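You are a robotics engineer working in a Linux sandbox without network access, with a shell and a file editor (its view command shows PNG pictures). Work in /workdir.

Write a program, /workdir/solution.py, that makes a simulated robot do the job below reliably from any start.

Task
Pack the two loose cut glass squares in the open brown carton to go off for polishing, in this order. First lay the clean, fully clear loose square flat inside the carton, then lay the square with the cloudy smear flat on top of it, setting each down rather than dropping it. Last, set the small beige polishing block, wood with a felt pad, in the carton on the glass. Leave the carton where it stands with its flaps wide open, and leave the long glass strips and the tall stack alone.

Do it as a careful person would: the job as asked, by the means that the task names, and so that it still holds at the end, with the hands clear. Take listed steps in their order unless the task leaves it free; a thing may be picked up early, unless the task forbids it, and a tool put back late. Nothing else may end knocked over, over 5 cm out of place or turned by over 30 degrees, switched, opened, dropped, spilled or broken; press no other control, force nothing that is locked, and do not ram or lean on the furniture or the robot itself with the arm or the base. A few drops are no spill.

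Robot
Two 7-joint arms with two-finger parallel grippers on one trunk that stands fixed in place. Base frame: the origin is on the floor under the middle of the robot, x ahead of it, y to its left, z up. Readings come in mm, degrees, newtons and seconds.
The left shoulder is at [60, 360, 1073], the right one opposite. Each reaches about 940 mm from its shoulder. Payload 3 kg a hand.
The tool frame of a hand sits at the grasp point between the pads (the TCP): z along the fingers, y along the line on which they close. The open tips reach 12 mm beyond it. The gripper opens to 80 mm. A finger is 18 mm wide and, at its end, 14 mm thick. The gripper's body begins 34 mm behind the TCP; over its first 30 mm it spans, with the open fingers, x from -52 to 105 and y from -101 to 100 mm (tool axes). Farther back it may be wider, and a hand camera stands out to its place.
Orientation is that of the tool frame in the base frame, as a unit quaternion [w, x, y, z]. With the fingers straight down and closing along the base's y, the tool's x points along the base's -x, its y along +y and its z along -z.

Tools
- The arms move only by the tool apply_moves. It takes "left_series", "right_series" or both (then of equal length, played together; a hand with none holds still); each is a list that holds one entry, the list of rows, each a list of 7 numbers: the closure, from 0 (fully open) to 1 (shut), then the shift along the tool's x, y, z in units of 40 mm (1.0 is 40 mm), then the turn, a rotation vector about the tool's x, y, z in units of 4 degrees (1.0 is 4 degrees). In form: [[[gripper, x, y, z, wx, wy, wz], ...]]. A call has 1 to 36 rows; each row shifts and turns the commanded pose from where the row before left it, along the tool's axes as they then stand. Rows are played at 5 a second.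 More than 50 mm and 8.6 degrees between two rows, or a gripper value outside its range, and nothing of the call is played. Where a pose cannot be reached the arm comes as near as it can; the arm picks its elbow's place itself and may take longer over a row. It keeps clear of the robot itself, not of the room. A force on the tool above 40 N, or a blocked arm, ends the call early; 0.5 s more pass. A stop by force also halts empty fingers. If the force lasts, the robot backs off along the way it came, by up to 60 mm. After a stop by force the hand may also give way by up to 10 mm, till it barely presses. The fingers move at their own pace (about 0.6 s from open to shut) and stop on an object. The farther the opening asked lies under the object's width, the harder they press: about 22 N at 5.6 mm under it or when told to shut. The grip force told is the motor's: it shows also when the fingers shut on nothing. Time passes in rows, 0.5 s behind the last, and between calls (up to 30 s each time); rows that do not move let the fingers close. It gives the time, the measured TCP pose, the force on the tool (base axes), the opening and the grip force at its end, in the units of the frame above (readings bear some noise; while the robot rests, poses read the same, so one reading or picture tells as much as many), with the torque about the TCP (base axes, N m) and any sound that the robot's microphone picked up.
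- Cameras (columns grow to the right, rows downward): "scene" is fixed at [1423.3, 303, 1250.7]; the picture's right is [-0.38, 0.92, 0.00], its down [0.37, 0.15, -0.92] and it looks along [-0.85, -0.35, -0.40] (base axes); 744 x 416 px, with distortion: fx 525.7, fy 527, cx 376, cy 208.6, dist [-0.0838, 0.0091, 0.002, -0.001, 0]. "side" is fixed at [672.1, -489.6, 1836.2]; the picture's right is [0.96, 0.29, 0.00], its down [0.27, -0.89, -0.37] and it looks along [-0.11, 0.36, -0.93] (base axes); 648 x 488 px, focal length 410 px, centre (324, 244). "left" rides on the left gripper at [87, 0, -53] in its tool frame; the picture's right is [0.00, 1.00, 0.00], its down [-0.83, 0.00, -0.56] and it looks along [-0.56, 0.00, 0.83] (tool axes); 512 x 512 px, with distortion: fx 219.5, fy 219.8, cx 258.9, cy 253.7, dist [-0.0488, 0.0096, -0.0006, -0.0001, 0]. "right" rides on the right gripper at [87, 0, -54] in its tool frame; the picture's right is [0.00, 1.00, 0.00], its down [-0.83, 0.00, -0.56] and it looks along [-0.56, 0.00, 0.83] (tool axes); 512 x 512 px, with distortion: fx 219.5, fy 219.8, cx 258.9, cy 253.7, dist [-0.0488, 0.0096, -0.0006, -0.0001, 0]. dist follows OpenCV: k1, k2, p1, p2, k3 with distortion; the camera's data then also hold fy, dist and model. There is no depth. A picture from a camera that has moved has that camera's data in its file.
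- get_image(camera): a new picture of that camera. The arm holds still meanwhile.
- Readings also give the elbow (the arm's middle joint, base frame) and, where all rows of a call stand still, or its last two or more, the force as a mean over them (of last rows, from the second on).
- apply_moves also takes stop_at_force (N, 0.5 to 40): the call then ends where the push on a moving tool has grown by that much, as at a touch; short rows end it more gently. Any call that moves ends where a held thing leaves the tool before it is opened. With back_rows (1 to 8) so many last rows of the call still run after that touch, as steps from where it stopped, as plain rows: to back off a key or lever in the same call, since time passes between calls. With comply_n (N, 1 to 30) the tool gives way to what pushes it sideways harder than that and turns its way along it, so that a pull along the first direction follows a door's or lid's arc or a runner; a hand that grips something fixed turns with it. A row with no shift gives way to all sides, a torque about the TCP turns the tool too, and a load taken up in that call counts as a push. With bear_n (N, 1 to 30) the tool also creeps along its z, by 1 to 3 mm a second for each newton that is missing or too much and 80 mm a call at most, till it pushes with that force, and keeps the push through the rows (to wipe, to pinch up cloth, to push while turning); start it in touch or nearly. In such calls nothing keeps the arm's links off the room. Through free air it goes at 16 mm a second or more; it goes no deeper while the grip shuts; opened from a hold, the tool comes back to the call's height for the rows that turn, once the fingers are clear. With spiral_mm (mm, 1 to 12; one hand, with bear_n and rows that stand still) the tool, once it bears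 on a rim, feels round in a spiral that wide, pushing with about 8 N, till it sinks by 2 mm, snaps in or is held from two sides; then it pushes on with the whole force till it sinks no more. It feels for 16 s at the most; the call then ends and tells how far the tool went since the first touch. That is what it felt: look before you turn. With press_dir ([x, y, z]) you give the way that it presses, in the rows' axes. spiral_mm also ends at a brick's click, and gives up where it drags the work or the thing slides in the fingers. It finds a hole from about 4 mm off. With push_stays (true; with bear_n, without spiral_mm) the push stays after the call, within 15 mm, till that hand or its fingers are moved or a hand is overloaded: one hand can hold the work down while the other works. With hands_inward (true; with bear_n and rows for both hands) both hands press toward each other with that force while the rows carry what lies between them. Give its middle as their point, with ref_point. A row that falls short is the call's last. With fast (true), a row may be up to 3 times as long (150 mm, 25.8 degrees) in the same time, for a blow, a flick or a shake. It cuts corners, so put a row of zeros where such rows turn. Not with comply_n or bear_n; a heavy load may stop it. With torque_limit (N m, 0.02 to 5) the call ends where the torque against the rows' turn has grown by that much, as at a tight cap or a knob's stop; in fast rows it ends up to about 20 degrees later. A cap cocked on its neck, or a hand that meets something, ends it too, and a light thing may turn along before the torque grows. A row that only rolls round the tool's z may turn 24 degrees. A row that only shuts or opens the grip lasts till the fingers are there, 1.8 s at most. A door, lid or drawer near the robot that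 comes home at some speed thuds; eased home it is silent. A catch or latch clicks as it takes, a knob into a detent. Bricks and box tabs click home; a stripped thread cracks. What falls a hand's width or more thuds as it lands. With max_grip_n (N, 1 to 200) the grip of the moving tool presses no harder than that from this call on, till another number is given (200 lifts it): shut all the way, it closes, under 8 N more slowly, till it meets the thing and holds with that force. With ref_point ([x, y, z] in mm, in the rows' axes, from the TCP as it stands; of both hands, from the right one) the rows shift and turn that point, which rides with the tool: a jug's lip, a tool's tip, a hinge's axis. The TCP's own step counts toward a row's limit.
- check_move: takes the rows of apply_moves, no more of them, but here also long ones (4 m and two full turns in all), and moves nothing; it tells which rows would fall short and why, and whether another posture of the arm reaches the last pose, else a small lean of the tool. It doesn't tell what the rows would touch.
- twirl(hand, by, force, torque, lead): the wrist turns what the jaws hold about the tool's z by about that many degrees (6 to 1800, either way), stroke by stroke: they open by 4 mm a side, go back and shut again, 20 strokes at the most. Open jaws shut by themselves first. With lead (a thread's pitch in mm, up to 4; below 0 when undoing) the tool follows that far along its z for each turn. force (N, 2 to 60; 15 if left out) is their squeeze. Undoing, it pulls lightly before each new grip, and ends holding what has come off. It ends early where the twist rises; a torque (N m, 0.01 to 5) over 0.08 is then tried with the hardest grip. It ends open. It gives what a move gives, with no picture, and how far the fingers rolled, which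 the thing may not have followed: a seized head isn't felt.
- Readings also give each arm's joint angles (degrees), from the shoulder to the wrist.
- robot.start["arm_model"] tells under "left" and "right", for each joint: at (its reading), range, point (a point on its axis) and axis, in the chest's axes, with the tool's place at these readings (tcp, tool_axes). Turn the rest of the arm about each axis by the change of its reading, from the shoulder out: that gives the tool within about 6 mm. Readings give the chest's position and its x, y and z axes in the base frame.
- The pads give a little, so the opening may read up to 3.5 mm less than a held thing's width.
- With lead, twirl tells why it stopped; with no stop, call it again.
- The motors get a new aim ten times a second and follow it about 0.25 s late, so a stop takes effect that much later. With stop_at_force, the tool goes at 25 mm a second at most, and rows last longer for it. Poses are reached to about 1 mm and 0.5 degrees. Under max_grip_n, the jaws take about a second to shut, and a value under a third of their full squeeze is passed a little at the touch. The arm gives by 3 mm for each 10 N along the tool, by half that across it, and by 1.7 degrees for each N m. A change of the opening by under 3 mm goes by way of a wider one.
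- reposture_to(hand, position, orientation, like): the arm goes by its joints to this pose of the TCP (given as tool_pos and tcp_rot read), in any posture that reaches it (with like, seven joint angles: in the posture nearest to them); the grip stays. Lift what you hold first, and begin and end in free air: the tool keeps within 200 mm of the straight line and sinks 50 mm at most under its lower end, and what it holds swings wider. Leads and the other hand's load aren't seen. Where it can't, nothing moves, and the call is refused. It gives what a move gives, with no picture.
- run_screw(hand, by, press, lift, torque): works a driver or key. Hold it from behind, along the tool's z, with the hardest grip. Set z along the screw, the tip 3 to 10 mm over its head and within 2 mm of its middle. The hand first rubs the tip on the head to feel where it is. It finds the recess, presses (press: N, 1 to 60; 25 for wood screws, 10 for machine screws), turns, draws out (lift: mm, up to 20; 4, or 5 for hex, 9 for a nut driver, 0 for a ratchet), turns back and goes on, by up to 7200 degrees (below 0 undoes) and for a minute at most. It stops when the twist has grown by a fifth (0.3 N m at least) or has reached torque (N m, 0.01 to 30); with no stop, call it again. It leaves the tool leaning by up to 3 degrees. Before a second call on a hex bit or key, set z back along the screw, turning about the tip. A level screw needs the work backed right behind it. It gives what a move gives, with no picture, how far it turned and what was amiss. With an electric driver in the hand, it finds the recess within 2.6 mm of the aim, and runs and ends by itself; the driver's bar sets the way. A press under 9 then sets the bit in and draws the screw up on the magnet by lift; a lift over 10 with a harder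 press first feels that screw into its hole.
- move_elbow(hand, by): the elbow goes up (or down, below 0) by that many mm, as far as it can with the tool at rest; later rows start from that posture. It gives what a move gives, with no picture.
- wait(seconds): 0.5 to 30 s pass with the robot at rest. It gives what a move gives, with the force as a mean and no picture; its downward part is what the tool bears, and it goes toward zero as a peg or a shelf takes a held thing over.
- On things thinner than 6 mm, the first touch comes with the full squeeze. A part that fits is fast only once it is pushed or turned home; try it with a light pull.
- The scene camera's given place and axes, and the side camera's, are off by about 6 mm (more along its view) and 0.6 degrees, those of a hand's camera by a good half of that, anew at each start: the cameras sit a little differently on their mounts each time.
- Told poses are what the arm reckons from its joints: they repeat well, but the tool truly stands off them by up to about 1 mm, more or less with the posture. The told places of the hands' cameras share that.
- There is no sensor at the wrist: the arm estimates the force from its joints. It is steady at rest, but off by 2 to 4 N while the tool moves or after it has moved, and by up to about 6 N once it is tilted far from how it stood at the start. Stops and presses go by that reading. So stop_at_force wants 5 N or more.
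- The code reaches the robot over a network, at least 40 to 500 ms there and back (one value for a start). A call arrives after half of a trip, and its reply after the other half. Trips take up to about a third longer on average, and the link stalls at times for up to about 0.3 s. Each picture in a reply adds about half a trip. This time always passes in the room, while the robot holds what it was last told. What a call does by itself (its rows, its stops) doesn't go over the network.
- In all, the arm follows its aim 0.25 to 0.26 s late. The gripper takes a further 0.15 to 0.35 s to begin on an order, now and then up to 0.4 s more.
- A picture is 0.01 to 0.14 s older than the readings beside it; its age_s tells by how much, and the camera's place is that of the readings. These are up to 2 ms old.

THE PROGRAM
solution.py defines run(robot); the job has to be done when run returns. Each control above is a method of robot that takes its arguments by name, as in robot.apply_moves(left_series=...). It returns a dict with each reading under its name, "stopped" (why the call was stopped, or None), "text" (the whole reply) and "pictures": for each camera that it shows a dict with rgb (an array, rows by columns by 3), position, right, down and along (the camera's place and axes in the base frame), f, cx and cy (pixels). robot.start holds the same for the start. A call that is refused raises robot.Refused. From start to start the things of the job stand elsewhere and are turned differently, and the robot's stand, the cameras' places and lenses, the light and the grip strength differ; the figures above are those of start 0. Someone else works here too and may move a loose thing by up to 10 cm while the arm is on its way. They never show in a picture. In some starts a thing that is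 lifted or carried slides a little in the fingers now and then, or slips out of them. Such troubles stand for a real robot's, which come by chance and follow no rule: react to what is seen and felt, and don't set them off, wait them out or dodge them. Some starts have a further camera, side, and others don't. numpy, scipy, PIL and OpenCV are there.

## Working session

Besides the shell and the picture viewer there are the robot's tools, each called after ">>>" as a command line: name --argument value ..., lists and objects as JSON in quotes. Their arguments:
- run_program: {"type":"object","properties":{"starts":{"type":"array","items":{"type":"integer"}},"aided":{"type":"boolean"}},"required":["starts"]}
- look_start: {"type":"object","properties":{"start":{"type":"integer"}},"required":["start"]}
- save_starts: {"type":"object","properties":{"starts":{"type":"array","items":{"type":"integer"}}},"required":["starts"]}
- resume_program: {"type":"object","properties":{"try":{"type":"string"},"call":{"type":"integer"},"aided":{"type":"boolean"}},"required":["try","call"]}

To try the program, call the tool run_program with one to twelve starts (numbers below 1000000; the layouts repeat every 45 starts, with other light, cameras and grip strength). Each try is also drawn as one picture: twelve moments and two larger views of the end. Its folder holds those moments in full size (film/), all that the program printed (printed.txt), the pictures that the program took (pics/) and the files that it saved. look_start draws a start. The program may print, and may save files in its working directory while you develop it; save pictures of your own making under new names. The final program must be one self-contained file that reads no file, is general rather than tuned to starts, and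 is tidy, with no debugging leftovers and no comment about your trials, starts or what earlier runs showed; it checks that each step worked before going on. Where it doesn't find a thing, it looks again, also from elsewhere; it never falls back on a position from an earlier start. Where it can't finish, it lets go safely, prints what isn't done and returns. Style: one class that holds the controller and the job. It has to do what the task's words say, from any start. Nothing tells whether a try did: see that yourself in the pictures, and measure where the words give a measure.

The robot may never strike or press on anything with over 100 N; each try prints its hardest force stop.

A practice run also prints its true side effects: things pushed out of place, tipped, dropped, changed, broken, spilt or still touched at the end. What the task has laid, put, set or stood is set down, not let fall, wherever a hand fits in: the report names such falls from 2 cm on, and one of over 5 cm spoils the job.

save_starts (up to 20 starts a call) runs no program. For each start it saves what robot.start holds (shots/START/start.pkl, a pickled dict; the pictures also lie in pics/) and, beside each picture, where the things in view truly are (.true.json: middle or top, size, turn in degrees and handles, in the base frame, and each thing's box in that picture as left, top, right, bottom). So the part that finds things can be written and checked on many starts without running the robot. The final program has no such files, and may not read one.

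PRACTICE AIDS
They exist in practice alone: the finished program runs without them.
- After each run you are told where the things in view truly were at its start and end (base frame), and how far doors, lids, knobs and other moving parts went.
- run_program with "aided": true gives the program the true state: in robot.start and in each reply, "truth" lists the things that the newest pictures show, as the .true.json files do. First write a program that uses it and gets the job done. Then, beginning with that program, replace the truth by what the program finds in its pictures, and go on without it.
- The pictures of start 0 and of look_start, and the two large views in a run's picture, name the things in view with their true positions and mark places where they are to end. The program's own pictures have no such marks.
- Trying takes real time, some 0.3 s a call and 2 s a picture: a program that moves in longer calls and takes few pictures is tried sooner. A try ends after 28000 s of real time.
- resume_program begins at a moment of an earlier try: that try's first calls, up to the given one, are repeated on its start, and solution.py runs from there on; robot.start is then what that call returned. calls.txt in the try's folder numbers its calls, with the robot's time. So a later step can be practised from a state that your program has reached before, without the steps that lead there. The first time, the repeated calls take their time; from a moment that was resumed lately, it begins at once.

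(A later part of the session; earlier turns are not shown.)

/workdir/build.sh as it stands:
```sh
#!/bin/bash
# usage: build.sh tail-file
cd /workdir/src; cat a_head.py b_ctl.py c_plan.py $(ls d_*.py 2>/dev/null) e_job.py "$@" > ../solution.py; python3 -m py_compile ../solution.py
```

>>> run_program --starts '[84,129]' --aided true

```text
start 84: the program ran to its end; ended at 290 s after 112 calls; force stops 0; side effects: none; picture: runs/042_start84/film.png
truly, at the start (base frame, mm): single glass square middle [633.0, -218.0, 802.0], turned 137.0 degrees; small carton top [925.0, 114.0, 804.0], turned 72.0 degrees; smeared glass square middle [619.0, -515.0, 802.0], turned 95.0 degrees; felt polishing block middle [614.0, 380.0, 815.0], turned 63.0 degrees; second square of the single glass strip middle [661.0, -49.0, 802.0], turned -91.0 degrees; first square of the single glass strip middle [552.0, -47.0, 802.0], turned -91.0 degrees; first square of the left glass strip middle [806.0, -388.0, 802.0], turned -90.0 degrees; carton back flap middle [833.0, 143.0, 886.0], turned to 150.0 degrees (shut 0.0, open 150.0); third square of the single glass strip middle [770.0, -51.0, 802.0], turned -91.0 degrees
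truly, at the end (base frame, mm): single glass square middle [918.0, 99.0, 806.0], turned 72.0 degrees; small carton top [924.0, 112.0, 804.0], turned 72.0 degrees; smeared glass square middle [920.0, 98.0, 811.0], turned -18.0 degrees; felt polishing block middle [912.0, 110.0, 829.0], turned 162.0 degrees; first square of the single glass strip middle [552.0, -47.0, 802.0], turned -91.0 degrees; carton back flap middle [833.0, 141.0, 886.0], turned to 150.0 degrees (shut 0.0, open 150.0); second square of the single glass strip middle [661.0, -49.0, 802.0], turned -91.0 degrees; first square of the middle glass strip middle [806.0, -498.0, 802.0], turned -90.0 degrees; first square of the right glass strip middle [807.0, -608.0, 802.0], turned -90.0 degrees; first square of the left glass strip middle [806.0, -388.0, 802.0], turned -90.0 degrees
truly, parts that move: carton back flap turns from 0 (shut) to 150 (open) degrees: 150 at the start, 150 to 150 on the way, 150 at the end; carton front flap turns from 0 (shut) to 150 (open) degrees: 150 at the start, 150 to 150 on the way, 150 at the end

start 129: the program ran to its end; ended at 345 s after 141 calls; force stops 0; side effects: none; picture: runs/042_start129/film.png
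truly, at the start (base frame, mm): single glass square middle [633.0, -218.0, 802.0], turned 137.0 degrees; small carton top [925.0, 114.0, 804.0], turned 72.0 degrees; smeared glass square middle [619.0, -515.0, 802.0], turned 95.0 degrees; felt polishing block middle [614.0, 380.0, 815.0], turned 63.0 degrees; carton back flap middle [833.0, 144.0, 886.0], turned to 150.0 degrees (shut 0.0, open 150.0); second square of the single glass strip middle [661.0, -49.0, 802.0], turned -91.0 degrees; first square of the single glass strip middle [552.0, -47.0, 802.0], turned -91.0 degrees; third square of the single glass strip middle [770.0, -51.0, 802.0], turned -91.0 degrees; small carton middle [925.0, 114.0, 835.0], turned 72.0 degrees; fourth square of the single glass strip middle [879.0, -52.0, 802.0], turned -91.0 degrees
truly, at the end (base frame, mm): single glass square middle [920.0, 99.0, 806.0], turned 72.0 degrees; small carton top [924.0, 113.0, 804.0], turned 72.0 degrees; smeared glass square middle [920.0, 98.0, 811.0], turned -18.0 degrees; felt polishing block middle [913.0, 106.0, 829.0], turned 163.0 degrees; first square of the single glass strip middle [552.0, -47.0, 802.0], turned -91.0 degrees; carton back flap middle [833.0, 142.0, 886.0], turned to 150.0 degrees (shut 0.0, open 150.0); second square of the single glass strip middle [661.0, -49.0, 802.0], turned -91.0 degrees; first square of the middle glass strip middle [806.0, -498.0, 802.0], turned -90.0 degrees; first square of the right glass strip middle [807.0, -608.0, 802.0], turned -90.0 degrees; first square of the left glass strip middle [806.0, -388.0, 802.0], turned -90.0 degrees
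truly, parts that move: carton back flap turns from 0 (shut) to 150 (open) degrees: 150 at the start, 150 to 150 on the way, 150 at the end; carton front flap turns from 0 (shut) to 150 (open) degrees: 150 at the start, 150 to 150 on the way, 150 at the end
A step failed: the left arm was stopped in row 7 (left hand): the held thing left the tool; the commanded pose is now the measured one.
A step failed: the left arm was stopped in row 9 (left hand): the held thing left the tool; the commanded pose is now the measured one.
```

```bash
cd /workdir && grep -E "^(plan|grip|A step|PACKED|   STOP|   SHORT)|sound|heard" runs/042_start84/log.txt | cut -c1-170; echo; cut -c1-170 runs/042_start129/log.txt | grep -vE "^   (fit|there|drag|touch)|^touch" 
```

```text
plan 42.3 [252.1   0.   28.3 -22.6  14.   74.6  64.   36.5  49.3   0.2]
grip [ 28.6 -22.4  14. ] centre err [-0.7  1.4] # 13
plan 39.8 [252.1   0.   28.6 -22.4  14.   74.2  64.   36.7  45.9   0. ]
grip [ 26.2 -21.7  14.1] centre err [0.8 1.4] # 14
plan 56.4 [252.1   0.   26.2 -21.7  14.1  75.   64.   34.9  44.7   0. ]
grip [ 26.2 -21.7  14.1] centre err [0.8 1. ] # 15
PACKED clear square True [0, [804.0, 809.0]]
plan 37.8 [252.2   0.   28.2 -22.5  14.   75.   63.8  32.   57.9   0. ]
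grip [ 28.2 -22.5  14. ] centre err [-0.3  0. ] # 22
plan 35.1 [252.2   0.   28.2 -22.5  14.   74.2  64.   31.8  56.8   0. ]
grip [ 26.7 -21.8  14. ] centre err [0.1 0.1] # 23
plan 47.2 [252.2   0.   26.7 -21.8  14.   75.   64.   30.8  57.6   0. ]
grip [ 26.7 -21.8  14. ] centre err [ 0.5 -0.8] # 24
   SHORT stand_square left [896.3  75.8 900.9] [897.1  75.5 903.8] [-2.2, 78.5, 51.2, 40.4, -41.3, 46.4, -170.1]
PACKED smeared square True [0, [809.0, 814.0]]
PACKED block True [0, [814.0, 844.0]]

survey top 799.6 edge 501 carton [-0.4 -0.5  0.1] block [0.8 0.1 0.2] [array([-0.1,  0.3, -0.3]), array([ 0.1,  1. , -0.3])] 6
avoid [180, 180, 180]
plan 41.9 [252.1   0.   28.  -22.7  14.   75.   64.   36.2  47.9   0. ]
square clear square [ 632.6 -217.3   46.4] err [-0.4  0.7 -0.6] expected [ 632.9 -217.7   46.7] # 10
square clear square [ 519.  -217.9   47.3] err [0.  0.1 0.3] expected [ 519.5 -216.6   46.4] # 12
pack_   t 74 inhand [-6.2 -0.4 45.3] yaw 137.0 tilt 0 [820.0, 826.0] carton [ 0.4 -0.3 -0.1] op 4.8 st 534
pack_   t 76 inhand [-5.9  0.1 45.4] yaw 138.0 tilt 22 [827.0, 872.0] carton [ 0.4 -0.3 -0.1] op 4.8 st 531
grip [ 28.1 -22.   14. ] centre err [-0.4 -0.9] # 13
plan 39.9 [252.1   0.   28.1 -22.   14.   75.   64.   36.4  46.8   0. ]
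pack_   t 81 inhand [-6.   0.7 45.4] yaw 73.0 tilt 63 [913.0, 1013.0] carton [ 0.4 -0.3 -0.1] op 4.8 st 710
grip [ 28.4 -22.1  14. ] centre err [-0.4 -0.4] # 14
plan 39.6 [252.1   0.   28.4 -22.1  14.   73.7  64.   36.6  45.1   0. ]
stand   t 83 inhand [-5.5  0.4 45.4] yaw 74.0 tilt 61 [882.0, 981.0] carton [ 0.4 -0.3 -0.1] op 4.8 st 714
stand   t 86 inhand [-5.7  0.4 45.9] yaw 74.0 tilt 74 [833.0, 940.0] carton [ 0.4 -0.3 -0.1] op 4.8 st 709
grip [ 28.4 -22.1  14. ] centre err [-0.8 -1.4] # 15
stand   t 88 inhand [-5.6 -0.2 46.1] yaw 75.0 tilt 73 [809.0, 917.0] carton [ 0.4 -0.3 -0.1] op 4.8 st 708
stand   t 90 inhand [-5.8  0.5 45.7] yaw 75.0 tilt 73 [804.0, 911.0] carton [ 0.4 -1.3 -0.1] op 4.8 st 709
lower   t 92 inhand [-6.1 -9.7 46.8] yaw 72.0 tilt 63 [804.0, 903.0] carton [ 0.4 -1.3 -0.1] op 44.9 st 709
lower   t 97 inhand [-2.8  6.2 59.1] yaw 73.0 tilt 35 [804.0, 871.0] carton [ 0.4 -1.3 -0.1] op 44.9 st 704
lower   t 98 inhand [-13.2 -17.3  90.8] yaw 72.0 tilt 0 [804.0, 809.0] carton [ 0.4 -1.3 -0.1] op 44.9 st 700
withd   t 100 inhand [-12.5 -16.6 120.6] yaw 72.0 tilt 0 [804.0, 809.0] carton [ 0.4 -1.3 -0.1] op 44.9 st 685
withd   t 102 inhand [-48.  -51.7 205. ] yaw 72.0 tilt 0 [804.0, 809.0] carton [ 0.4 -1.3 -0.1] op 44.9 st 680
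PACKED clear square True [0, [804.0, 809.0]]
avoid [0, 0, 0]
plan 37.7 [251.9   0.   28.2 -22.3  13.8  74.8  64.   31.8  55.    0. ]
square smeared square [ 618.7 -514.     4.7] err [-0.3  1.  -0.3] expected [ 619.1 -514.     4.7] # 17
square smeared square [ 583.7 -271.1   55.3] err [-0.3  0.9  0.3] expected [ 579.5 -277.     4.7] # 19
square smeared square [ 524.5 -271.4   54.8] err [ 0.5  0.6 -0.2] expected [ 522.4 -270.4   55.3] # 21
pack_   t 169 inhand [-6.5 -0.2 44.1] yaw 55.0 tilt 1 [820.0, 826.0] carton [0.9 0.1 0.1] op 4.8 st 601
pack_   t 170 inhand [-6.8  0.3 43.6] yaw 55.0 tilt 22 [828.0, 874.0] carton [0.9 0.1 0.1] op 4.8 st 596
grip [ 28.2 -21.   13.8] centre err [-0.5  0.5] # 22
plan 38.5 [251.9   0.   28.2 -21.   13.8  75.   64.   31.8  52.4   0. ]
pack_   t 177 inhand [-7.1  0.1 44.4] yaw -18.0 tilt 63 [918.0, 1017.0] carton [0.9 0.1 0.1] op 4.8 st 711
grip [ 29.1 -21.3  13.8] centre err [-0.8 -0.2] # 23
plan 35.6 [251.9   0.   29.1 -21.3  13.8  71.9  64.   32.4  54.6   0. ]
stand   t 179 inhand [-6.5  0.5 44.3] yaw -17.0 tilt 60 [888.0, 986.0] carton [0.9 0.1 0.1] op 4.8 st 714
stand   t 182 inhand [-6.7  0.  44.1] yaw -17.0 tilt 72 [839.0, 945.0] carton [0.9 0.1 0.1] op 4.8 st 708
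grip [ 29.1 -21.3  13.8] centre err [-1.3  0.1] # 24
stand   t 183 inhand [-6.7 -0.1 44.2] yaw -18.0 tilt 72 [815.0, 922.0] carton [0.9 0.1 0.1] op 4.8 st 708
stand   t 186 inhand [-7.3  0.3 44.4] yaw -18.0 tilt 72 [809.0, 916.0] carton [0.9 0.1 0.1] op 4.8 st 708
lower   t 188 inhand [ -6.2 -12.3  44.6] yaw -18.0 tilt 58 [809.0, 904.0] carton [-0.1  0.1  0.1] op 54.7 st 708
lower   t 192 inhand [-3.4  4.3 59.1] yaw -18.0 tilt 32 [809.0, 871.0] carton [-0.1  0.1  0.1] op 54.7 st 703
lower   t 194 inhand [-13.8 -16.4  88. ] yaw -18.0 tilt 0 [809.0, 814.0] carton [-0.1  0.1  0.1] op 54.7 st 698
withd   t 195 inhand [-13.5 -16.3 118.7] yaw -18.0 tilt 0 [809.0, 814.0] carton [-0.1  0.1  0.1] op 54.7 st 683
withd   t 197 inhand [-49.7 -50.8 200.3] yaw -18.0 tilt 0 [809.0, 814.0] carton [-0.1  0.1  0.1] op 54.7 st 680
PACKED smeared square True [0, [809.0, 814.0]]
setting 25.8 None [-31.2   8.   13.5  12.3 -10.7 270.6  29.9   0.    0.7   1. ]
setting 25.8 [615.5 379.7  63.4] [-31.2   8.   13.5  12.3 -10.7 270.6  29.9   0.    0.7   1. ]
pack_   t 227 inhand [-31.1   2.3  -0.9] yaw 63.0 tilt 0 [800.0, 830.0] carton [-0.1  0.4  0.1] op 79.6 st 480
pack_   t 229 inhand [-32.    0.5  -0.9] yaw 64.0 tilt 0 [800.0, 830.0] carton [-0.1  0.4  0.1] op 54.7 st 480
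   STOP pack_block stopped in row 7 (left hand): the held thing left the tool; the commanded pose is now the 
A step failed: the left arm was stopped in row 7 (left hand): the held thing left the tool; the commanded pose is now the measured one.
withd   t 232 inhand [-49.5  -1.4 114.2] yaw 63.0 tilt 0 [800.0, 830.0] carton [-0.1  0.4  0.1] op 0.0 st 483
withd   t 234 inhand [-67.4   0.4 212.5] yaw 63.0 tilt 0 [800.0, 830.0] carton [-0.1  0.4  0.1] op 0.0 st 512
PACKED block False [0, [800.0, 830.0]]
PACKED block False [0, [800.0, 830.0]]
setting 25.8 None [-31.5   8.   13.8  12.2 -10.9 270.   29.8  -0.   -0.1   0. ]
setting 25.8 [615.7 376.4  63.3] [-31.5   8.   13.8  12.2 -10.9 270.   29.8  -0.   -0.1   0. ]
pack_   t 271 inhand [-32.3   1.5  -1.1] yaw 63.0 tilt 0 [800.0, 830.0] carton [-0.3  0.5  0.2] op 79.6 st 480
pack_   t 273 inhand [-32.6   0.6  -1.2] yaw 64.0 tilt 0 [800.0, 830.0] carton [-0.3  0.5  0.2] op 54.7 st 480
   STOP pack_block stopped in row 9 (left hand): the held thing left the tool; the commanded pose is now the 
A step failed: the left arm was stopped in row 9 (left hand): the held thing left the tool; the commanded pose is now the measured one.
PACKED block False [0, [800.0, 830.0]]
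PACKED block False [0, [800.0, 830.0]]
setting 26.1 None [-30.3   8.   12.2  10.5 -10.6 269.8  30.8   0.    0.6   0.4]
setting 26.1 [616.  373.5  63.1] [-30.3   8.   12.2  10.5 -10.6 269.8  30.8   0.    0.6   0.4]
pack_   t 311 inhand [-30.7   1.6  -0.2] yaw 63.0 tilt 0 [800.0, 830.0] carton [-0.6  0.2  0.1] op 79.6 st 478
pack_   t 312 inhand [-31.1   0.6  -0.3] yaw 64.0 tilt 0 [800.0, 830.0] carton [-0.6  0.2  0.1] op 54.7 st 478
pack_   t 324 inhand [-31.3  -0.   -0.8] yaw 163.0 tilt 31 [895.0, 967.0] carton [-0.6  0.2  0.1] op 54.7 st 706
pack_   t 328 inhand [-31.1   0.9   0.3] yaw 162.0 tilt 31 [819.0, 891.0] carton [-0.6  0.2  0.1] op 54.7 st 714
pack_   t 330 inhand [-30.8   0.8  -0.2] yaw 162.0 tilt 30 [814.0, 885.0] carton [-0.6  0.2  0.1] op 54.7 st 714
pack_   t 332 inhand [-42.2   0.   15. ] yaw 163.0 tilt 0 [814.0, 844.0] carton [-0.6  0.2  0.1] op 63.9 st 714
pack_   t 334 inhand [-98.1   0.8  75.1] yaw 163.0 tilt 0 [814.0, 844.0] carton [-0.6  0.2  0.1] op 63.9 st 707
PACKED block True [0, [814.0, 844.0]]
end t 345.1 calls 141
```

```bash
cd /workdir && ./build.sh z_final.py && cp solution.py sol_v043.py && wc solution.py && awk 'length>128' solution.py | wc -l && tail -22 solution.py && grep -n "print\|open(\|truth\|pickle" solution.py; cat res.sh
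```

```text
 1213  8452 69784 solution.py
0
            self.withdraw()
            if self.attempt(self.is_packed, name):
                self.packed.append(name)
                self.squares.pop(name, None)
                return
        raise RuntimeError(f'the {name} could not be packed')

    def run(self):
        try:
            self.survey()
            self.look_into_carton(0)
            for name in ORDER:
                self.pack(name)
        except RuntimeError as error:
            print(f'Stopped, as {error}. Not packed: {", ".join(ORDER[len(self.packed):])}.')
        for hand in HANDS:
            with suppress(RuntimeError):
                self.park(hand)


def run(robot):
    Packer(robot).run()
1185:            print(f'A step failed: {error}.')
1206:            print(f'Stopped, as {error}. Not packed: {", ".join(ORDER[len(self.packed):])}.')
#!/bin/bash
# usage: res.sh RUN PICNUM  [python statement(s) to run with d]; prints the call number
f=$(ls /workdir/runs/$1/$(printf %02d $2)_*.pkl)
python3 - "$f" "${3:-}" <<'P'
import sys,pickle
f,code=sys.argv[1:3]; d=pickle.load(open(f,'rb')); print('call',d['call'],f,d['state']['packed'],d['state']['cur'])
s=open('/workdir/src/z_aided.py').read(); s=s[:s.index('def run(robot):')]
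code=code or "d.finish()"
s+=f'''
def run(robot):
    old=pickle.load(open({f!r},'rb'))
    robot.start.setdefault('chest position',[0.1,0,1073.2])
    d=Dev(robot); d.truth={{**old['truth'],**d.truth}}
    for k,x in old['state'].items(): setattr(d,k,x)
    d.opening={{h:robot.start[h+'_opening'] for h in HANDS}}
    {code}
    print('end t',d.readings['t'],'calls',d.calls)
'''
open('/workdir/src/z_res.py','w').write(s)
P
/workdir/build.sh z_res.py
```

>>> run_program --starts '[130,131,132,133,134,135,136,137,138,139,140,141]'

```text
start 130: the program ran to its end; ended at 362 s after 134 calls; force stops 0; side effects: none; picture: runs/043_start130/film.png
truly, at the start (base frame, mm): single glass square middle [569.0, -211.0, 802.0], turned -127.0 degrees; small carton top [603.0, 160.0, 804.0], turned -96.0 degrees; smeared glass square middle [631.0, -465.0, 802.0], turned -175.0 degrees; felt polishing block middle [791.0, 314.0, 815.0], turned 25.0 degrees; carton back flap middle [699.0, 150.0, 886.0], turned to 150.0 degrees (shut 0.0, open 150.0); carton front flap middle [507.0, 169.0, 886.0], turned to 150.0 degrees (shut 0.0, open 150.0); small carton middle [603.0, 160.0, 835.0], turned -96.0 degrees; second square of the single glass strip middle [611.0, 1.0, 802.0], turned -91.0 degrees; first square of the left glass strip middle [756.0, -338.0, 802.0], turned -90.0 degrees; third square of the single glass strip middle [720.0, -1.0, 802.0], turned -91.0 degrees; first square of the single glass strip middle [502.0, 3.0, 802.0], turned -91.0 degrees; first square of the middle glass strip middle [756.0, -448.0, 802.0], turned -90.0 degrees; fourth square of the single glass strip middle [829.0, -2.0, 802.0], turned -91.0 degrees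; second square of the left glass strip middle [865.0, -338.0, 802.0], turned -90.0 degrees; first square of the right glass strip middle [757.0, -558.0, 802.0], turned -90.0 degrees
truly, at the end (base frame, mm): single glass square middle [605.0, 177.0, 806.0], turned -6.0 degrees; small carton top [603.0, 162.0, 804.0], turned -95.0 degrees; smeared glass square middle [605.0, 176.0, 811.0], turned -96.0 degrees; felt polishing block middle [616.0, 167.0, 829.0], turned 174.0 degrees; carton front flap middle [508.0, 171.0, 886.0], turned to 150.0 degrees (shut 0.0, open 150.0); small carton middle [603.0, 162.0, 835.0], turned -95.0 degrees; carton back flap middle [699.0, 153.0, 886.0], turned to 150.0 degrees (shut 0.0, open 150.0); first square of the single glass strip middle [502.0, 3.0, 802.0], turned -91.0 degrees; second square of the single glass strip middle [611.0, 1.0, 802.0], turned -91.0 degrees; first square of the right glass strip middle [757.0, -558.0, 802.0], turned -90.0 degrees; first square of the middle glass strip middle [756.0, -448.0, 802.0], turned -90.0 degrees; third square of the single glass strip middle [720.0, -1.0, 802.0], turned -91.0 degrees; first square of the left glass strip middle [756.0, -338.0, 802.0], turned -90.0 degrees; first square of the short glass strip middle [774.0, -701.0, 802.0], turned -91.0 degrees
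truly, parts that move: carton back flap turns from 0 (shut) to 150 (open) degrees: 150 at the start, 150 to 150 on the way, 150 at the end; carton front flap turns from 0 (shut) to 150 (open) degrees: 150 at the start, 150 to 150 on the way, 150 at the end

start 131: the program ran to its end; ended at 317 s after 134 calls; force stops 0; side effects: none; picture: runs/043_start131/film.png
truly, at the start (base frame, mm): single glass square middle [725.0, -116.0, 802.0], turned -20.0 degrees; small carton top [611.0, 380.0, 804.0], turned 66.0 degrees; smeared glass square middle [606.0, -393.0, 802.0], turned -76.0 degrees; felt polishing block middle [825.0, 460.0, 815.0], turned 98.0 degrees; carton front flap middle [699.0, 340.0, 886.0], turned to 150.0 degrees (shut 0.0, open 150.0); carton back flap middle [523.0, 420.0, 886.0], turned to 150.0 degrees (shut 0.0, open 150.0); small carton middle [611.0, 380.0, 835.0], turned 66.0 degrees; first square of the left glass strip middle [806.0, -288.0, 802.0], turned -90.0 degrees; first square of the middle glass strip middle [806.0, -398.0, 802.0], turned -90.0 degrees; second square of the left glass strip middle [915.0, -288.0, 802.0], turned -90.0 degrees; second square of the single glass strip middle [661.0, 51.0, 802.0], turned -91.0 degrees; first square of the single glass strip middle [553.0, 53.0, 802.0], turned -91.0 degrees; first square of the right glass strip middle [807.0, -508.0, 802.0], turned -90.0 degrees; second square of the middle glass strip middle [915.0, -397.0, 802.0], turned -90.0 degrees; third square of the single glass strip middle [770.0, 49.0, 802.0], turned -91.0 degrees
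truly, at the end (base frame, mm): single glass square middle [617.0, 395.0, 806.0], turned 66.0 degrees; small carton top [612.0, 381.0, 804.0], turned 66.0 degrees; smeared glass square middle [618.0, 394.0, 811.0], turned -24.0 degrees; felt polishing block middle [623.0, 381.0, 829.0], turned 158.0 degrees; carton back flap middle [524.0, 420.0, 886.0], turned to 150.0 degrees (shut 0.0, open 150.0); carton front flap middle [700.0, 341.0, 886.0], turned to 150.0 degrees (shut 0.0, open 150.0); first square of the single glass strip middle [553.0, 53.0, 802.0], turned -91.0 degrees; small carton middle [612.0, 381.0, 835.0], turned 66.0 degrees; second square of the single glass strip middle [661.0, 51.0, 802.0], turned -91.0 degrees; first square of the right glass strip middle [807.0, -508.0, 802.0], turned -90.0 degrees; third square of the single glass strip middle [770.0, 49.0, 802.0], turned -91.0 degrees; first square of the middle glass strip middle [806.0, -398.0, 802.0], turned -90.0 degrees
truly, parts that move: carton front flap turns from 0 (shut) to 150 (open) degrees: 150 at the start, 150 to 150 on the way, 150 at the end; carton back flap turns from 0 (shut) to 150 (open) degrees: 150 at the start, 150 to 150 on the way, 150 at the end

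start 132: the program ran to its end; ended at 296 s after 129 calls; force stops 0; side effects: none; picture: runs/043_start132/film.png
truly, at the start (base frame, mm): single glass square middle [653.0, -354.0, 802.0], turned -110.0 degrees; small carton top [873.0, 139.0, 804.0], turned -158.0 degrees; smeared glass square middle [553.0, -559.0, 802.0], turned 2.0 degrees; felt polishing block middle [658.0, 322.0, 815.0], turned 175.0 degrees; carton front flap middle [837.0, 228.0, 886.0], turned to 150.0 degrees (shut 0.0, open 150.0); second square of the single glass strip middle [661.0, -49.0, 802.0], turned -91.0 degrees; first square of the single glass strip middle [552.0, -47.0, 802.0], turned -91.0 degrees; carton back flap middle [909.0, 50.0, 886.0], turned to 150.0 degrees (shut 0.0, open 150.0); small carton middle [873.0, 139.0, 835.0], turned -158.0 degrees; third square of the single glass strip middle [770.0, -51.0, 802.0], turned -91.0 degrees; fourth square of the single glass strip middle [879.0, -52.0, 802.0], turned -91.0 degrees; first square of the left glass strip middle [806.0, -388.0, 802.0], turned -90.0 degrees
truly, at the end (base frame, mm): single glass square middle [888.0, 145.0, 806.0], turned -68.0 degrees; small carton top [874.0, 139.0, 804.0], turned -158.0 degrees; smeared glass square middle [887.0, 144.0, 811.0], turned 22.0 degrees; felt polishing block middle [865.0, 133.0, 829.0], turned -44.0 degrees; first square of the single glass strip middle [552.0, -47.0, 802.0], turned -91.0 degrees; carton front flap middle [837.0, 228.0, 886.0], turned to 150.0 degrees (shut 0.0, open 150.0); second square of the single glass strip middle [661.0, -49.0, 802.0], turned -91.0 degrees; first square of the middle glass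 strip middle [806.0, -498.0, 802.0], turned -90.0 degrees; first square of the right glass strip middle [807.0, -608.0, 802.0], turned -90.0 degrees; first square of the left glass strip middle [806.0, -388.0, 802.0], turned -90.0 degrees
truly, parts that move: carton front flap turns from 0 (shut) to 150 (open) degrees: 150 at the start, 150 to 150 on the way, 150 at the end; carton back flap turns from 0 (shut) to 150 (open) degrees: 150 at the start, 150 to 150 on the way, 150 at the end

start 133: the program ran to its end; ended at 317 s after 142 calls; force stops 0; side effects: none; picture: runs/043_start133/film.png
truly, at the start (base frame, mm): single glass square middle [687.0, -251.0, 802.0], turned -116.0 degrees; small carton top [896.0, 347.0, 804.0], turned 101.0 degrees; smeared glass square middle [626.0, -555.0, 802.0], turned 130.0 degrees; felt polishing block middle [700.0, 368.0, 815.0], turned -10.0 degrees; first square of the single glass strip middle [602.0, -47.0, 802.0], turned -91.0 degrees; carton back flap middle [801.0, 329.0, 886.0], turned to 150.0 degrees (shut 0.0, open 150.0); second square of the single glass strip middle [711.0, -49.0, 802.0], turned -91.0 degrees
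truly, at the end (base frame, mm): single glass square middle [900.0, 328.0, 806.0], turned -169.0 degrees; small carton top [896.0, 344.0, 804.0], turned 101.0 degrees; smeared glass square middle [899.0, 328.0, 811.0], turned 101.0 degrees; felt polishing block middle [887.0, 343.0, 829.0], turned -167.0 degrees; carton back flap middle [802.0, 325.0, 886.0], turned to 150.0 degrees (shut 0.0, open 150.0); first square of the single glass strip middle [602.0, -47.0, 802.0], turned -91.0 degrees; second square of the single glass strip middle [711.0, -49.0, 802.0], turned -91.0 degrees
truly, parts that move: carton back flap turns from 0 (shut) to 150 (open) degrees: 150 at the start, 150 to 150 on the way, 150 at the end; carton front flap turns from 0 (shut) to 150 (open) degrees: 150 at the start, 150 to 150 on the way, 150 at the end

start 134: the program ran to its end; ended at 308 s after 139 calls; force stops 0; side effects: none; picture: runs/043_start134/film.png
truly, at the start (base frame, mm): single glass square middle [618.0, -161.0, 802.0], turned -140.0 degrees; small carton top [927.0, 197.0, 804.0], turned 118.0 degrees; smeared glass square middle [570.0, -515.0, 802.0], turned -4.0 degrees; felt polishing block middle [668.0, 502.0, 815.0], turned -62.0 degrees; first square of the single glass strip middle [552.0, 3.0, 802.0], turned -91.0 degrees; second square of the single glass strip middle [661.0, 1.0, 802.0], turned -91.0 degrees; carton back flap middle [842.0, 152.0, 886.0], turned to 150.0 degrees (shut 0.0, open 150.0); third square of the single glass strip middle [770.0, -1.0, 802.0], turned -91.0 degrees; small carton middle [927.0, 197.0, 835.0], turned 118.0 degrees; first square of the left glass strip middle [806.0, -338.0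, 802.0], turned -90.0 degrees
truly, at the end (base frame, mm): single glass square middle [936.0, 179.0, 806.0], turned -151.0 degrees; small carton top [928.0, 193.0, 804.0], turned 119.0 degrees; smeared glass square middle [934.0, 179.0, 811.0], turned -61.0 degrees; felt polishing block middle [921.0, 201.0, 829.0], turned -175.0 degrees; first square of the single glass strip middle [552.0, 3.0, 802.0], turned -91.0 degrees; second square of the single glass strip middle [661.0, 1.0, 802.0], turned -91.0 degrees; carton back flap middle [844.0, 146.0, 886.0], turned to 150.0 degrees (shut 0.0, open 150.0); first square of the right glass strip middle [807.0, -558.0, 802.0], turned -90.0 degrees; first square of the middle glass strip middle [806.0, -448.0, 802.0], turned -90.0 degrees; third square of the single glass strip middle [770.0, -1.0, 802.0], turned -91.0 degrees
truly, parts that move: carton back flap turns from 0 (shut) to 150 (open) degrees: 150 at the start, 150 to 150 on the way, 150 at the end; carton front flap turns from 0 (shut) to 150 (open) degrees: 150 at the start, 150 to 150 on the way, 150 at the end
A step failed: the left arm was stopped in row 8 (left hand): the held thing left the tool; the commanded pose is now the measured one.

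start 135: the program ran to its end; ended at 277 s after 121 calls; force stops 0; side effects: none; picture: runs/043_start135/film.png
truly, at the start (base frame, mm): single glass square middle [614.0, -262.0, 802.0], turned -36.0 degrees; small carton top [863.0, 113.0, 804.0], turned 36.0 degrees; smeared glass square middle [564.0, -499.0, 802.0], turned -70.0 degrees; felt polishing block middle [734.0, 287.0, 815.0], turned 80.0 degrees; carton back flap middle [806.0, 191.0, 886.0], turned to 150.0 degrees (shut 0.0, open 150.0); first square of the single glass strip middle [552.0, -47.0, 802.0], turned -91.0 degrees; second square of the single glass strip middle [661.0, -49.0, 802.0], turned -91.0 degrees
truly, at the end (base frame, mm): single glass square middle [876.0, 124.0, 806.0], turned 36.0 degrees; small carton top [864.0, 114.0, 804.0], turned 36.0 degrees; smeared glass square middle [875.0, 124.0, 811.0], turned -54.0 degrees; felt polishing block middle [861.0, 110.0, 829.0], turned 142.0 degrees; carton back flap middle [807.0, 192.0, 886.0], turned to 150.0 degrees (shut 0.0, open 150.0); first square of the single glass strip middle [552.0, -47.0, 802.0], turned -91.0 degrees; second square of the single glass strip middle [661.0, -49.0, 802.0], turned -91.0 degrees; first square of the middle glass strip middle [806.0, -498.0, 802.0], turned -90.0 degrees; first square of the right glass strip middle [807.0, -608.0, 802.0], turned -90.0 degrees; first square of the left glass strip middle [806.0, -388.0, 802.0], turned -90.0 degrees
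truly, parts that move: carton back flap turns from 0 (shut) to 150 (open) degrees: 150 at the start, 150 to 150 on the way, 150 at the end; carton front flap turns from 0 (shut) to 150 (open) degrees: 150 at the start, 150 to 150 on the way, 150 at the end

start 136: the program ran to its end; ended at 285 s after 120 calls; force stops 0; side effects: none; picture: runs/043_start136/film.png
truly, at the start (base frame, mm): single glass square middle [794.0, -119.0, 802.0], turned -32.0 degrees; small carton top [869.0, 339.0, 804.0], turned 158.0 degrees; smeared glass square middle [675.0, -331.0, 802.0], turned -8.0 degrees; felt polishing block middle [662.0, 340.0, 815.0], turned -79.0 degrees; carton back flap middle [834.0, 249.0, 886.0], turned to 150.0 degrees (shut 0.0, open 150.0); carton front flap middle [905.0, 428.0, 886.0], turned to 150.0 degrees (shut 0.0, open 150.0); small carton middle [869.0, 339.0, 835.0], turned 158.0 degrees; first square of the single glass strip middle [603.0, 53.0, 802.0], turned -91.0 degrees; second square of the single glass strip middle [711.0, 51.0, 802.0], turned -91.0 degrees
truly, at the end (base frame, mm): single glass square middle [885.0, 333.0, 806.0], turned -22.0 degrees; small carton top [870.0, 338.0, 804.0], turned 158.0 degrees; smeared glass square middle [884.0, 332.0, 811.0], turned -21.0 degrees; felt polishing block middle [866.0, 336.0, 829.0], turned -113.0 degrees; first square of the single glass strip middle [603.0, 53.0, 802.0], turned -91.0 degrees; second square of the single glass strip middle [711.0, 51.0, 802.0], turned -91.0 degrees; carton back flap middle [835.0, 249.0, 886.0], turned to 150.0 degrees (shut 0.0, open 150.0)
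truly, parts that move: carton back flap turns from 0 (shut) to 150 (open) degrees: 150 at the start, 150 to 150 on the way, 150 at the end; carton front flap turns from 0 (shut) to 150 (open) degrees: 150 at the start, 150 to 150 on the way, 150 at the end

start 137: the program ran to its end; ended at 345 s after 142 calls; force stops 0; side effects: none; picture: runs/043_start137/film.png
truly, at the start (base frame, mm): single glass square middle [790.0, -115.0, 802.0], turned -122.0 degrees; small carton top [657.0, 230.0, 804.0], turned 133.0 degrees; smeared glass square middle [670.0, -339.0, 802.0], turned -14.0 degrees; felt polishing block middle [859.0, 367.0, 815.0], turned -79.0 degrees; carton back flap middle [586.0, 165.0, 886.0], turned to 150.0 degrees (shut 0.0, open 150.0); carton front flap middle [728.0, 295.0, 886.0], turned to 150.0 degrees (shut 0.0, open 150.0); small carton middle [657.0, 230.0, 835.0], turned 133.0 degrees; first square of the single glass strip middle [552.0, 53.0, 802.0], turned -91.0 degrees; first square of the left glass strip middle [806.0, -288.0, 802.0], turned -90.0 degrees; second square of the single glass strip middle [661.0, 51.0, 802.0], turned -91.0 degrees; first square of the middle glass strip middle [806.0, -398.0, 802.0], turned -90.0 degrees; third square of the single glass strip middle [770.0, 49.0, 802.0], turned -91.0 degrees; first square of the right glass strip middle [807.0, -508.0, 802.0], turned -90.0 degrees
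truly, at the end (base frame, mm): single glass square middle [669.0, 218.0, 806.0], turned -137.0 degrees; small carton top [658.0, 229.0, 804.0], turned 133.0 degrees; smeared glass square middle [669.0, 218.0, 811.0], turned -47.0 degrees; felt polishing block middle [652.0, 219.0, 829.0], turned -137.0 degrees; carton back flap middle [587.0, 164.0, 886.0], turned to 150.0 degrees (shut 0.0, open 150.0); small carton middle [658.0, 229.0, 835.0], turned 133.0 degrees; carton front flap middle [729.0, 294.0, 886.0], turned to 150.0 degrees (shut 0.0, open 150.0); first square of the single glass strip middle [552.0, 53.0, 802.0], turned -91.0 degrees; second square of the single glass strip middle [661.0, 51.0, 802.0], turned -91.0 degrees; first square of the right glass strip middle [807.0, -508.0, 802.0], turned -90.0 degrees; third square of the single glass strip middle [770.0, 49.0, 802.0], turned -91.0 degrees; first square of the middle glass strip middle [806.0, -398.0, 802.0], turned -90.0 degrees
truly, parts that move: carton back flap turns from 0 (shut) to 150 (open) degrees: 150 at the start, 150 to 150 on the way, 150 at the end; carton front flap turns from 0 (shut) to 150 (open) degrees: 150 at the start, 150 to 150 on the way, 150 at the end

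start 138: the program ran to its end; ended at 338 s after 136 calls; force stops 0; side effects: none; picture: runs/043_start138/film.png
truly, at the start (base frame, mm): single glass square middle [730.0, -243.0, 802.0], turned -58.0 degrees; small carton top [889.0, 190.0, 804.0], turned -10.0 degrees; smeared glass square middle [600.0, -407.0, 802.0], turned -168.0 degrees; felt polishing block middle [859.0, 336.0, 815.0], turned -44.0 degrees; carton back flap middle [905.0, 285.0, 886.0], turned to 150.0 degrees (shut 0.0, open 150.0); carton front flap middle [873.0, 95.0, 886.0], turned to 150.0 degrees (shut 0.0, open 150.0); small carton middle [889.0, 190.0, 835.0], turned -10.0 degrees; first square of the left glass strip middle [806.0, -388.0, 802.0], turned -90.0 degrees; first square of the single glass strip middle [552.0, -47.0, 802.0], turned -91.0 degrees; second square of the single glass strip middle [661.0, -49.0, 802.0], turned -91.0 degrees; third square of the single glass strip middle [770.0, -51.0, 802.0], turned -91.0 degrees; first square of the middle glass strip middle [806.0, -498.0, 802.0], turned -90.0 degrees; top square of the stack middle [925.0, 615.0, 973.0], turned -89.0 degrees; stacked glass square middle [927.0, 615.0, 968.0], turned -90.0 degrees; stacked glass square middle [924.0, 617.0, 963.0], turned -90.0 degrees; stacked glass square middle [924.0, 614.0, 953.0], turned -89.0 degrees
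truly, at the end (base frame, mm): single glass square middle [904.0, 185.0, 806.0], turned -100.0 degrees; small carton top [890.0, 190.0, 804.0], turned -10.0 degrees; smeared glass square middle [904.0, 187.0, 811.0], turned 170.0 degrees; felt polishing block middle [879.0, 196.0, 829.0], turned -136.0 degrees; first square of the single glass strip middle [552.0, -47.0, 802.0], turned -91.0 degrees; second square of the single glass strip middle [661.0, -49.0, 802.0], turned -91.0 degrees; first square of the middle glass strip middle [806.0, -498.0, 802.0], turned -90.0 degrees; first square of the right glass strip middle [807.0, -608.0, 802.0], turned -90.0 degrees; carton front flap middle [873.0, 95.0, 886.0], turned to 150.0 degrees (shut 0.0, open 150.0); first square of the left glass strip middle [806.0, -388.0, 802.0], turned -90.0 degrees
truly, parts that move: carton back flap turns from 0 (shut) to 150 (open) degrees: 150 at the start, 150 to 150 on the way, 150 at the end; carton front flap turns from 0 (shut) to 150 (open) degrees: 150 at the start, 150 to 150 on the way, 150 at the end

start 139: the program ran to its end; ended at 306 s after 127 calls; force stops 0; side effects: none; picture: runs/043_start139/film.png
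truly, at the start (base frame, mm): single glass square middle [621.0, -205.0, 802.0], turned 169.0 degrees; small carton top [846.0, 314.0, 804.0], turned 151.0 degrees; smeared glass square middle [583.0, -488.0, 802.0], turned 139.0 degrees; felt polishing block middle [647.0, 493.0, 815.0], turned 85.0 degrees; first square of the single glass strip middle [552.0, 3.0, 802.0], turned -91.0 degrees; second square of the single glass strip middle [661.0, 1.0, 802.0], turned -91.0 degrees; carton back flap middle [799.0, 230.0, 886.0], turned to 150.0 degrees (shut 0.0, open 150.0); third square of the single glass strip middle [770.0, -1.0, 802.0], turned -91.0 degrees; first square of the left glass strip middle [806.0, -338.0, 802.0], turned -90.0 degrees
truly, at the end (base frame, mm): single glass square middle [862.0, 306.0, 806.0], turned 151.0 degrees; small carton top [848.0, 313.0, 804.0], turned 151.0 degrees; smeared glass square middle [861.0, 305.0, 811.0], turned 151.0 degrees; felt polishing block middle [848.0, 308.0, 829.0], turned -118.0 degrees; first square of the single glass strip middle [552.0, 3.0, 802.0], turned -91.0 degrees; carton back flap middle [801.0, 229.0, 886.0], turned to 150.0 degrees (shut 0.0, open 150.0); second square of the single glass strip middle [661.0, 1.0, 802.0], turned -91.0 degrees; first square of the right glass strip middle [807.0, -558.0, 802.0], turned -90.0 degrees; first square of the middle glass strip middle [806.0, -448.0, 802.0], turned -90.0 degrees
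truly, parts that move: carton back flap turns from 0 (shut) to 150 (open) degrees: 150 at the start, 150 to 150 on the way, 150 at the end; carton front flap turns from 0 (shut) to 150 (open) degrees: 150 at the start, 150 to 150 on the way, 150 at the end

start 140: the program ran to its end; ended at 311 s after 127 calls; force stops 0; side effects: none; picture: runs/043_start140/film.png
truly, at the start (base frame, mm): single glass square middle [687.0, -226.0, 802.0], turned 111.0 degrees; small carton top [571.0, 246.0, 804.0], turned 52.0 degrees; smeared glass square middle [549.0, -465.0, 802.0], turned -85.0 degrees; felt polishing block middle [768.0, 417.0, 815.0], turned 28.0 degrees; carton front flap middle [647.0, 187.0, 886.0], turned to 150.0 degrees (shut 0.0, open 150.0); carton back flap middle [495.0, 305.0, 886.0], turned to 150.0 degrees (shut 0.0, open 150.0); small carton middle [571.0, 246.0, 835.0], turned 52.0 degrees; second square of the single glass strip middle [611.0, -49.0, 802.0], turned -91.0 degrees; first square of the single glass strip middle [502.0, -47.0, 802.0], turned -91.0 degrees; third square of the single glass strip middle [720.0, -51.0, 802.0], turned -91.0 degrees; first square of the left glass strip middle [756.0, -388.0, 802.0], turned -90.0 degrees; fourth square of the single glass strip middle [829.0, -52.0, 802.0], turned -91.0 degrees; second square of the left glass strip middle [865.0, -388.0, 802.0], turned -90.0 degrees; first square of the middle glass strip middle [756.0, -498.0, 802.0], turned -90.0 degrees
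truly, at the end (base frame, mm): single glass square middle [582.0, 258.0, 806.0], turned 142.0 degrees; small carton top [572.0, 246.0, 804.0], turned 52.0 degrees; smeared glass square middle [581.0, 259.0, 811.0], turned -38.0 degrees; felt polishing block middle [577.0, 249.0, 829.0], turned 143.0 degrees; carton back flap middle [496.0, 305.0, 886.0], turned to 150.0 degrees (shut 0.0, open 150.0); carton front flap middle [648.0, 188.0, 886.0], turned to 150.0 degrees (shut 0.0, open 150.0); small carton middle [572.0, 246.0, 835.0], turned 52.0 degrees; first square of the single glass strip middle [502.0, -47.0, 802.0], turned -91.0 degrees; first square of the middle glass strip middle [756.0, -498.0, 802.0], turned -90.0 degrees; first square of the right glass strip middle [757.0, -608.0, 802.0], turned -90.0 degrees; second square of the single glass strip middle [611.0, -49.0, 802.0], turned -91.0 degrees; first square of the left glass strip middle [756.0, -388.0, 802.0], turned -90.0 degrees; third square of the single glass strip middle [720.0, -51.0, 802.0], turned -91.0 degrees
truly, parts that move: carton front flap turns from 0 (shut) to 150 (open) degrees: 150 at the start, 150 to 150 on the way, 150 at the end; carton back flap turns from 0 (shut) to 150 (open) degrees: 150 at the start, 150 to 150 on the way, 150 at the end

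start 141: the program ran to its end; ended at 343 s after 140 calls; force stops 0; side effects: none; picture: runs/043_start141/film.png
truly, at the start (base frame, mm): single glass square middle [541.0, -138.0, 802.0], turned 137.0 degrees; small carton top [668.0, 164.0, 804.0], turned -26.0 degrees; smeared glass square middle [555.0, -359.0, 802.0], turned 0.0 degrees; felt polishing block middle [628.0, 379.0, 815.0], turned 35.0 degrees; carton back flap middle [711.0, 250.0, 886.0], turned to 150.0 degrees (shut 0.0, open 150.0); carton front flap middle [625.0, 78.0, 886.0], turned to 150.0 degrees (shut 0.0, open 150.0); small carton middle [668.0, 164.0, 835.0], turned -26.0 degrees; second square of the single glass strip middle [611.0, 1.0, 802.0], turned -91.0 degrees; first square of the single glass strip middle [502.0, 3.0, 802.0], turned -91.0 degrees; third square of the single glass strip middle [720.0, -1.0, 802.0], turned -91.0 degrees; first square of the left glass strip middle [756.0, -338.0, 802.0], turned -90.0 degrees; fourth square of the single glass strip middle [829.0, -2.0, 802.0], turned -91.0 degrees; first square of the middle glass strip middle [756.0, -448.0, 802.0], turned -90.0 degrees
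truly, at the end (base frame, mm): single glass square middle [684.0, 156.0, 806.0], turned 154.0 degrees; small carton top [670.0, 163.0, 804.0], turned -26.0 degrees; smeared glass square middle [684.0, 157.0, 811.0], turned -26.0 degrees; felt polishing block middle [679.0, 166.0, 829.0], turned -117.0 degrees; carton front flap middle [628.0, 77.0, 886.0], turned to 150.0 degrees (shut 0.0, open 150.0); carton back flap middle [713.0, 250.0, 886.0], turned to 150.0 degrees (shut 0.0, open 150.0); small carton middle [670.0, 163.0, 835.0], turned -26.0 degrees; first square of the single glass strip middle [502.0, 3.0, 802.0], turned -91.0 degrees; second square of the single glass strip middle [611.0, 1.0, 802.0], turned -91.0 degrees; first square of the right glass strip middle [757.0, -558.0, 802.0], turned -90.0 degrees; first square of the middle glass strip middle [756.0, -448.0, 802.0], turned -90.0 degrees; third square of the single glass strip middle [720.0, -1.0, 802.0], turned -91.0 degrees; first square of the left glass strip middle [756.0, -338.0, 802.0], turned -90.0 degrees; first square of the short glass strip middle [774.0, -701.0, 802.0], turned -91.0 degrees
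truly, parts that move: carton back flap turns from 0 (shut) to 150 (open) degrees: 150 at the start, 150 to 150 on the way, 150 at the end; carton front flap turns from 0 (shut) to 150 (open) degrees: 150 at the start, 150 to 150 on the way, 150 at the end
A step failed: the left arm was stopped in row 12 (left hand): the held thing left the tool; the commanded pose is now the measured one.
```

View /workdir/runs/043_start141/film.png

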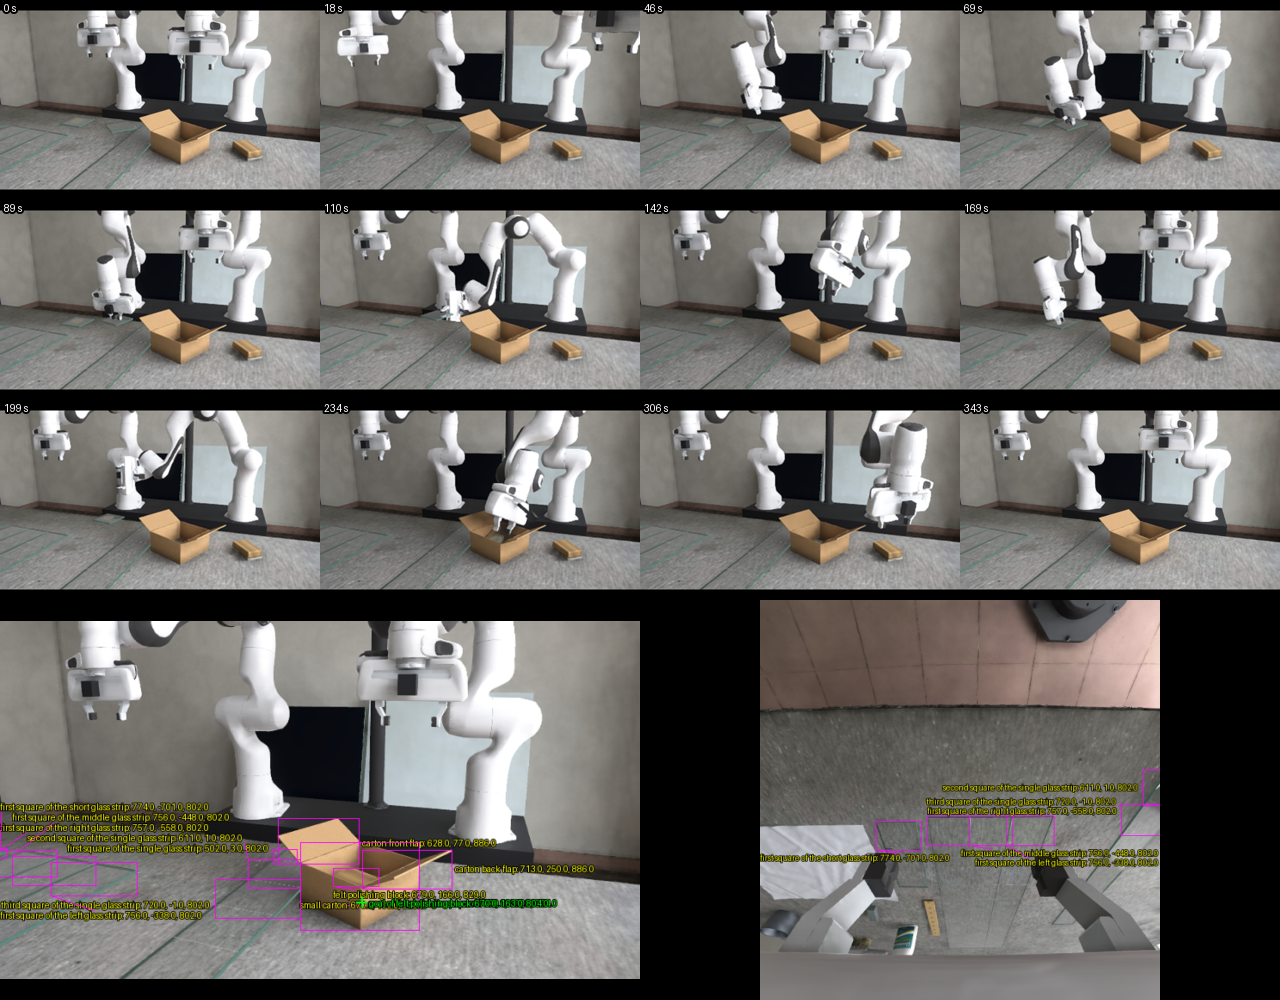

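```bash
cd /workdir && grep -n -B3 -A2 "left the tool" runs/043_start141/calls.txt runs/043_start134/calls.txt | cut -c1-260 | head -30; tail -3 runs/043_start141/calls.txt | cut -c1-200; ls runs/043_start141
```

```text
138 337.8 s get_image
139 340.7 s apply_moves
140 342.3 s apply_moves
calls.txt
film
film.png
pics
printed.txt
solution.py
```

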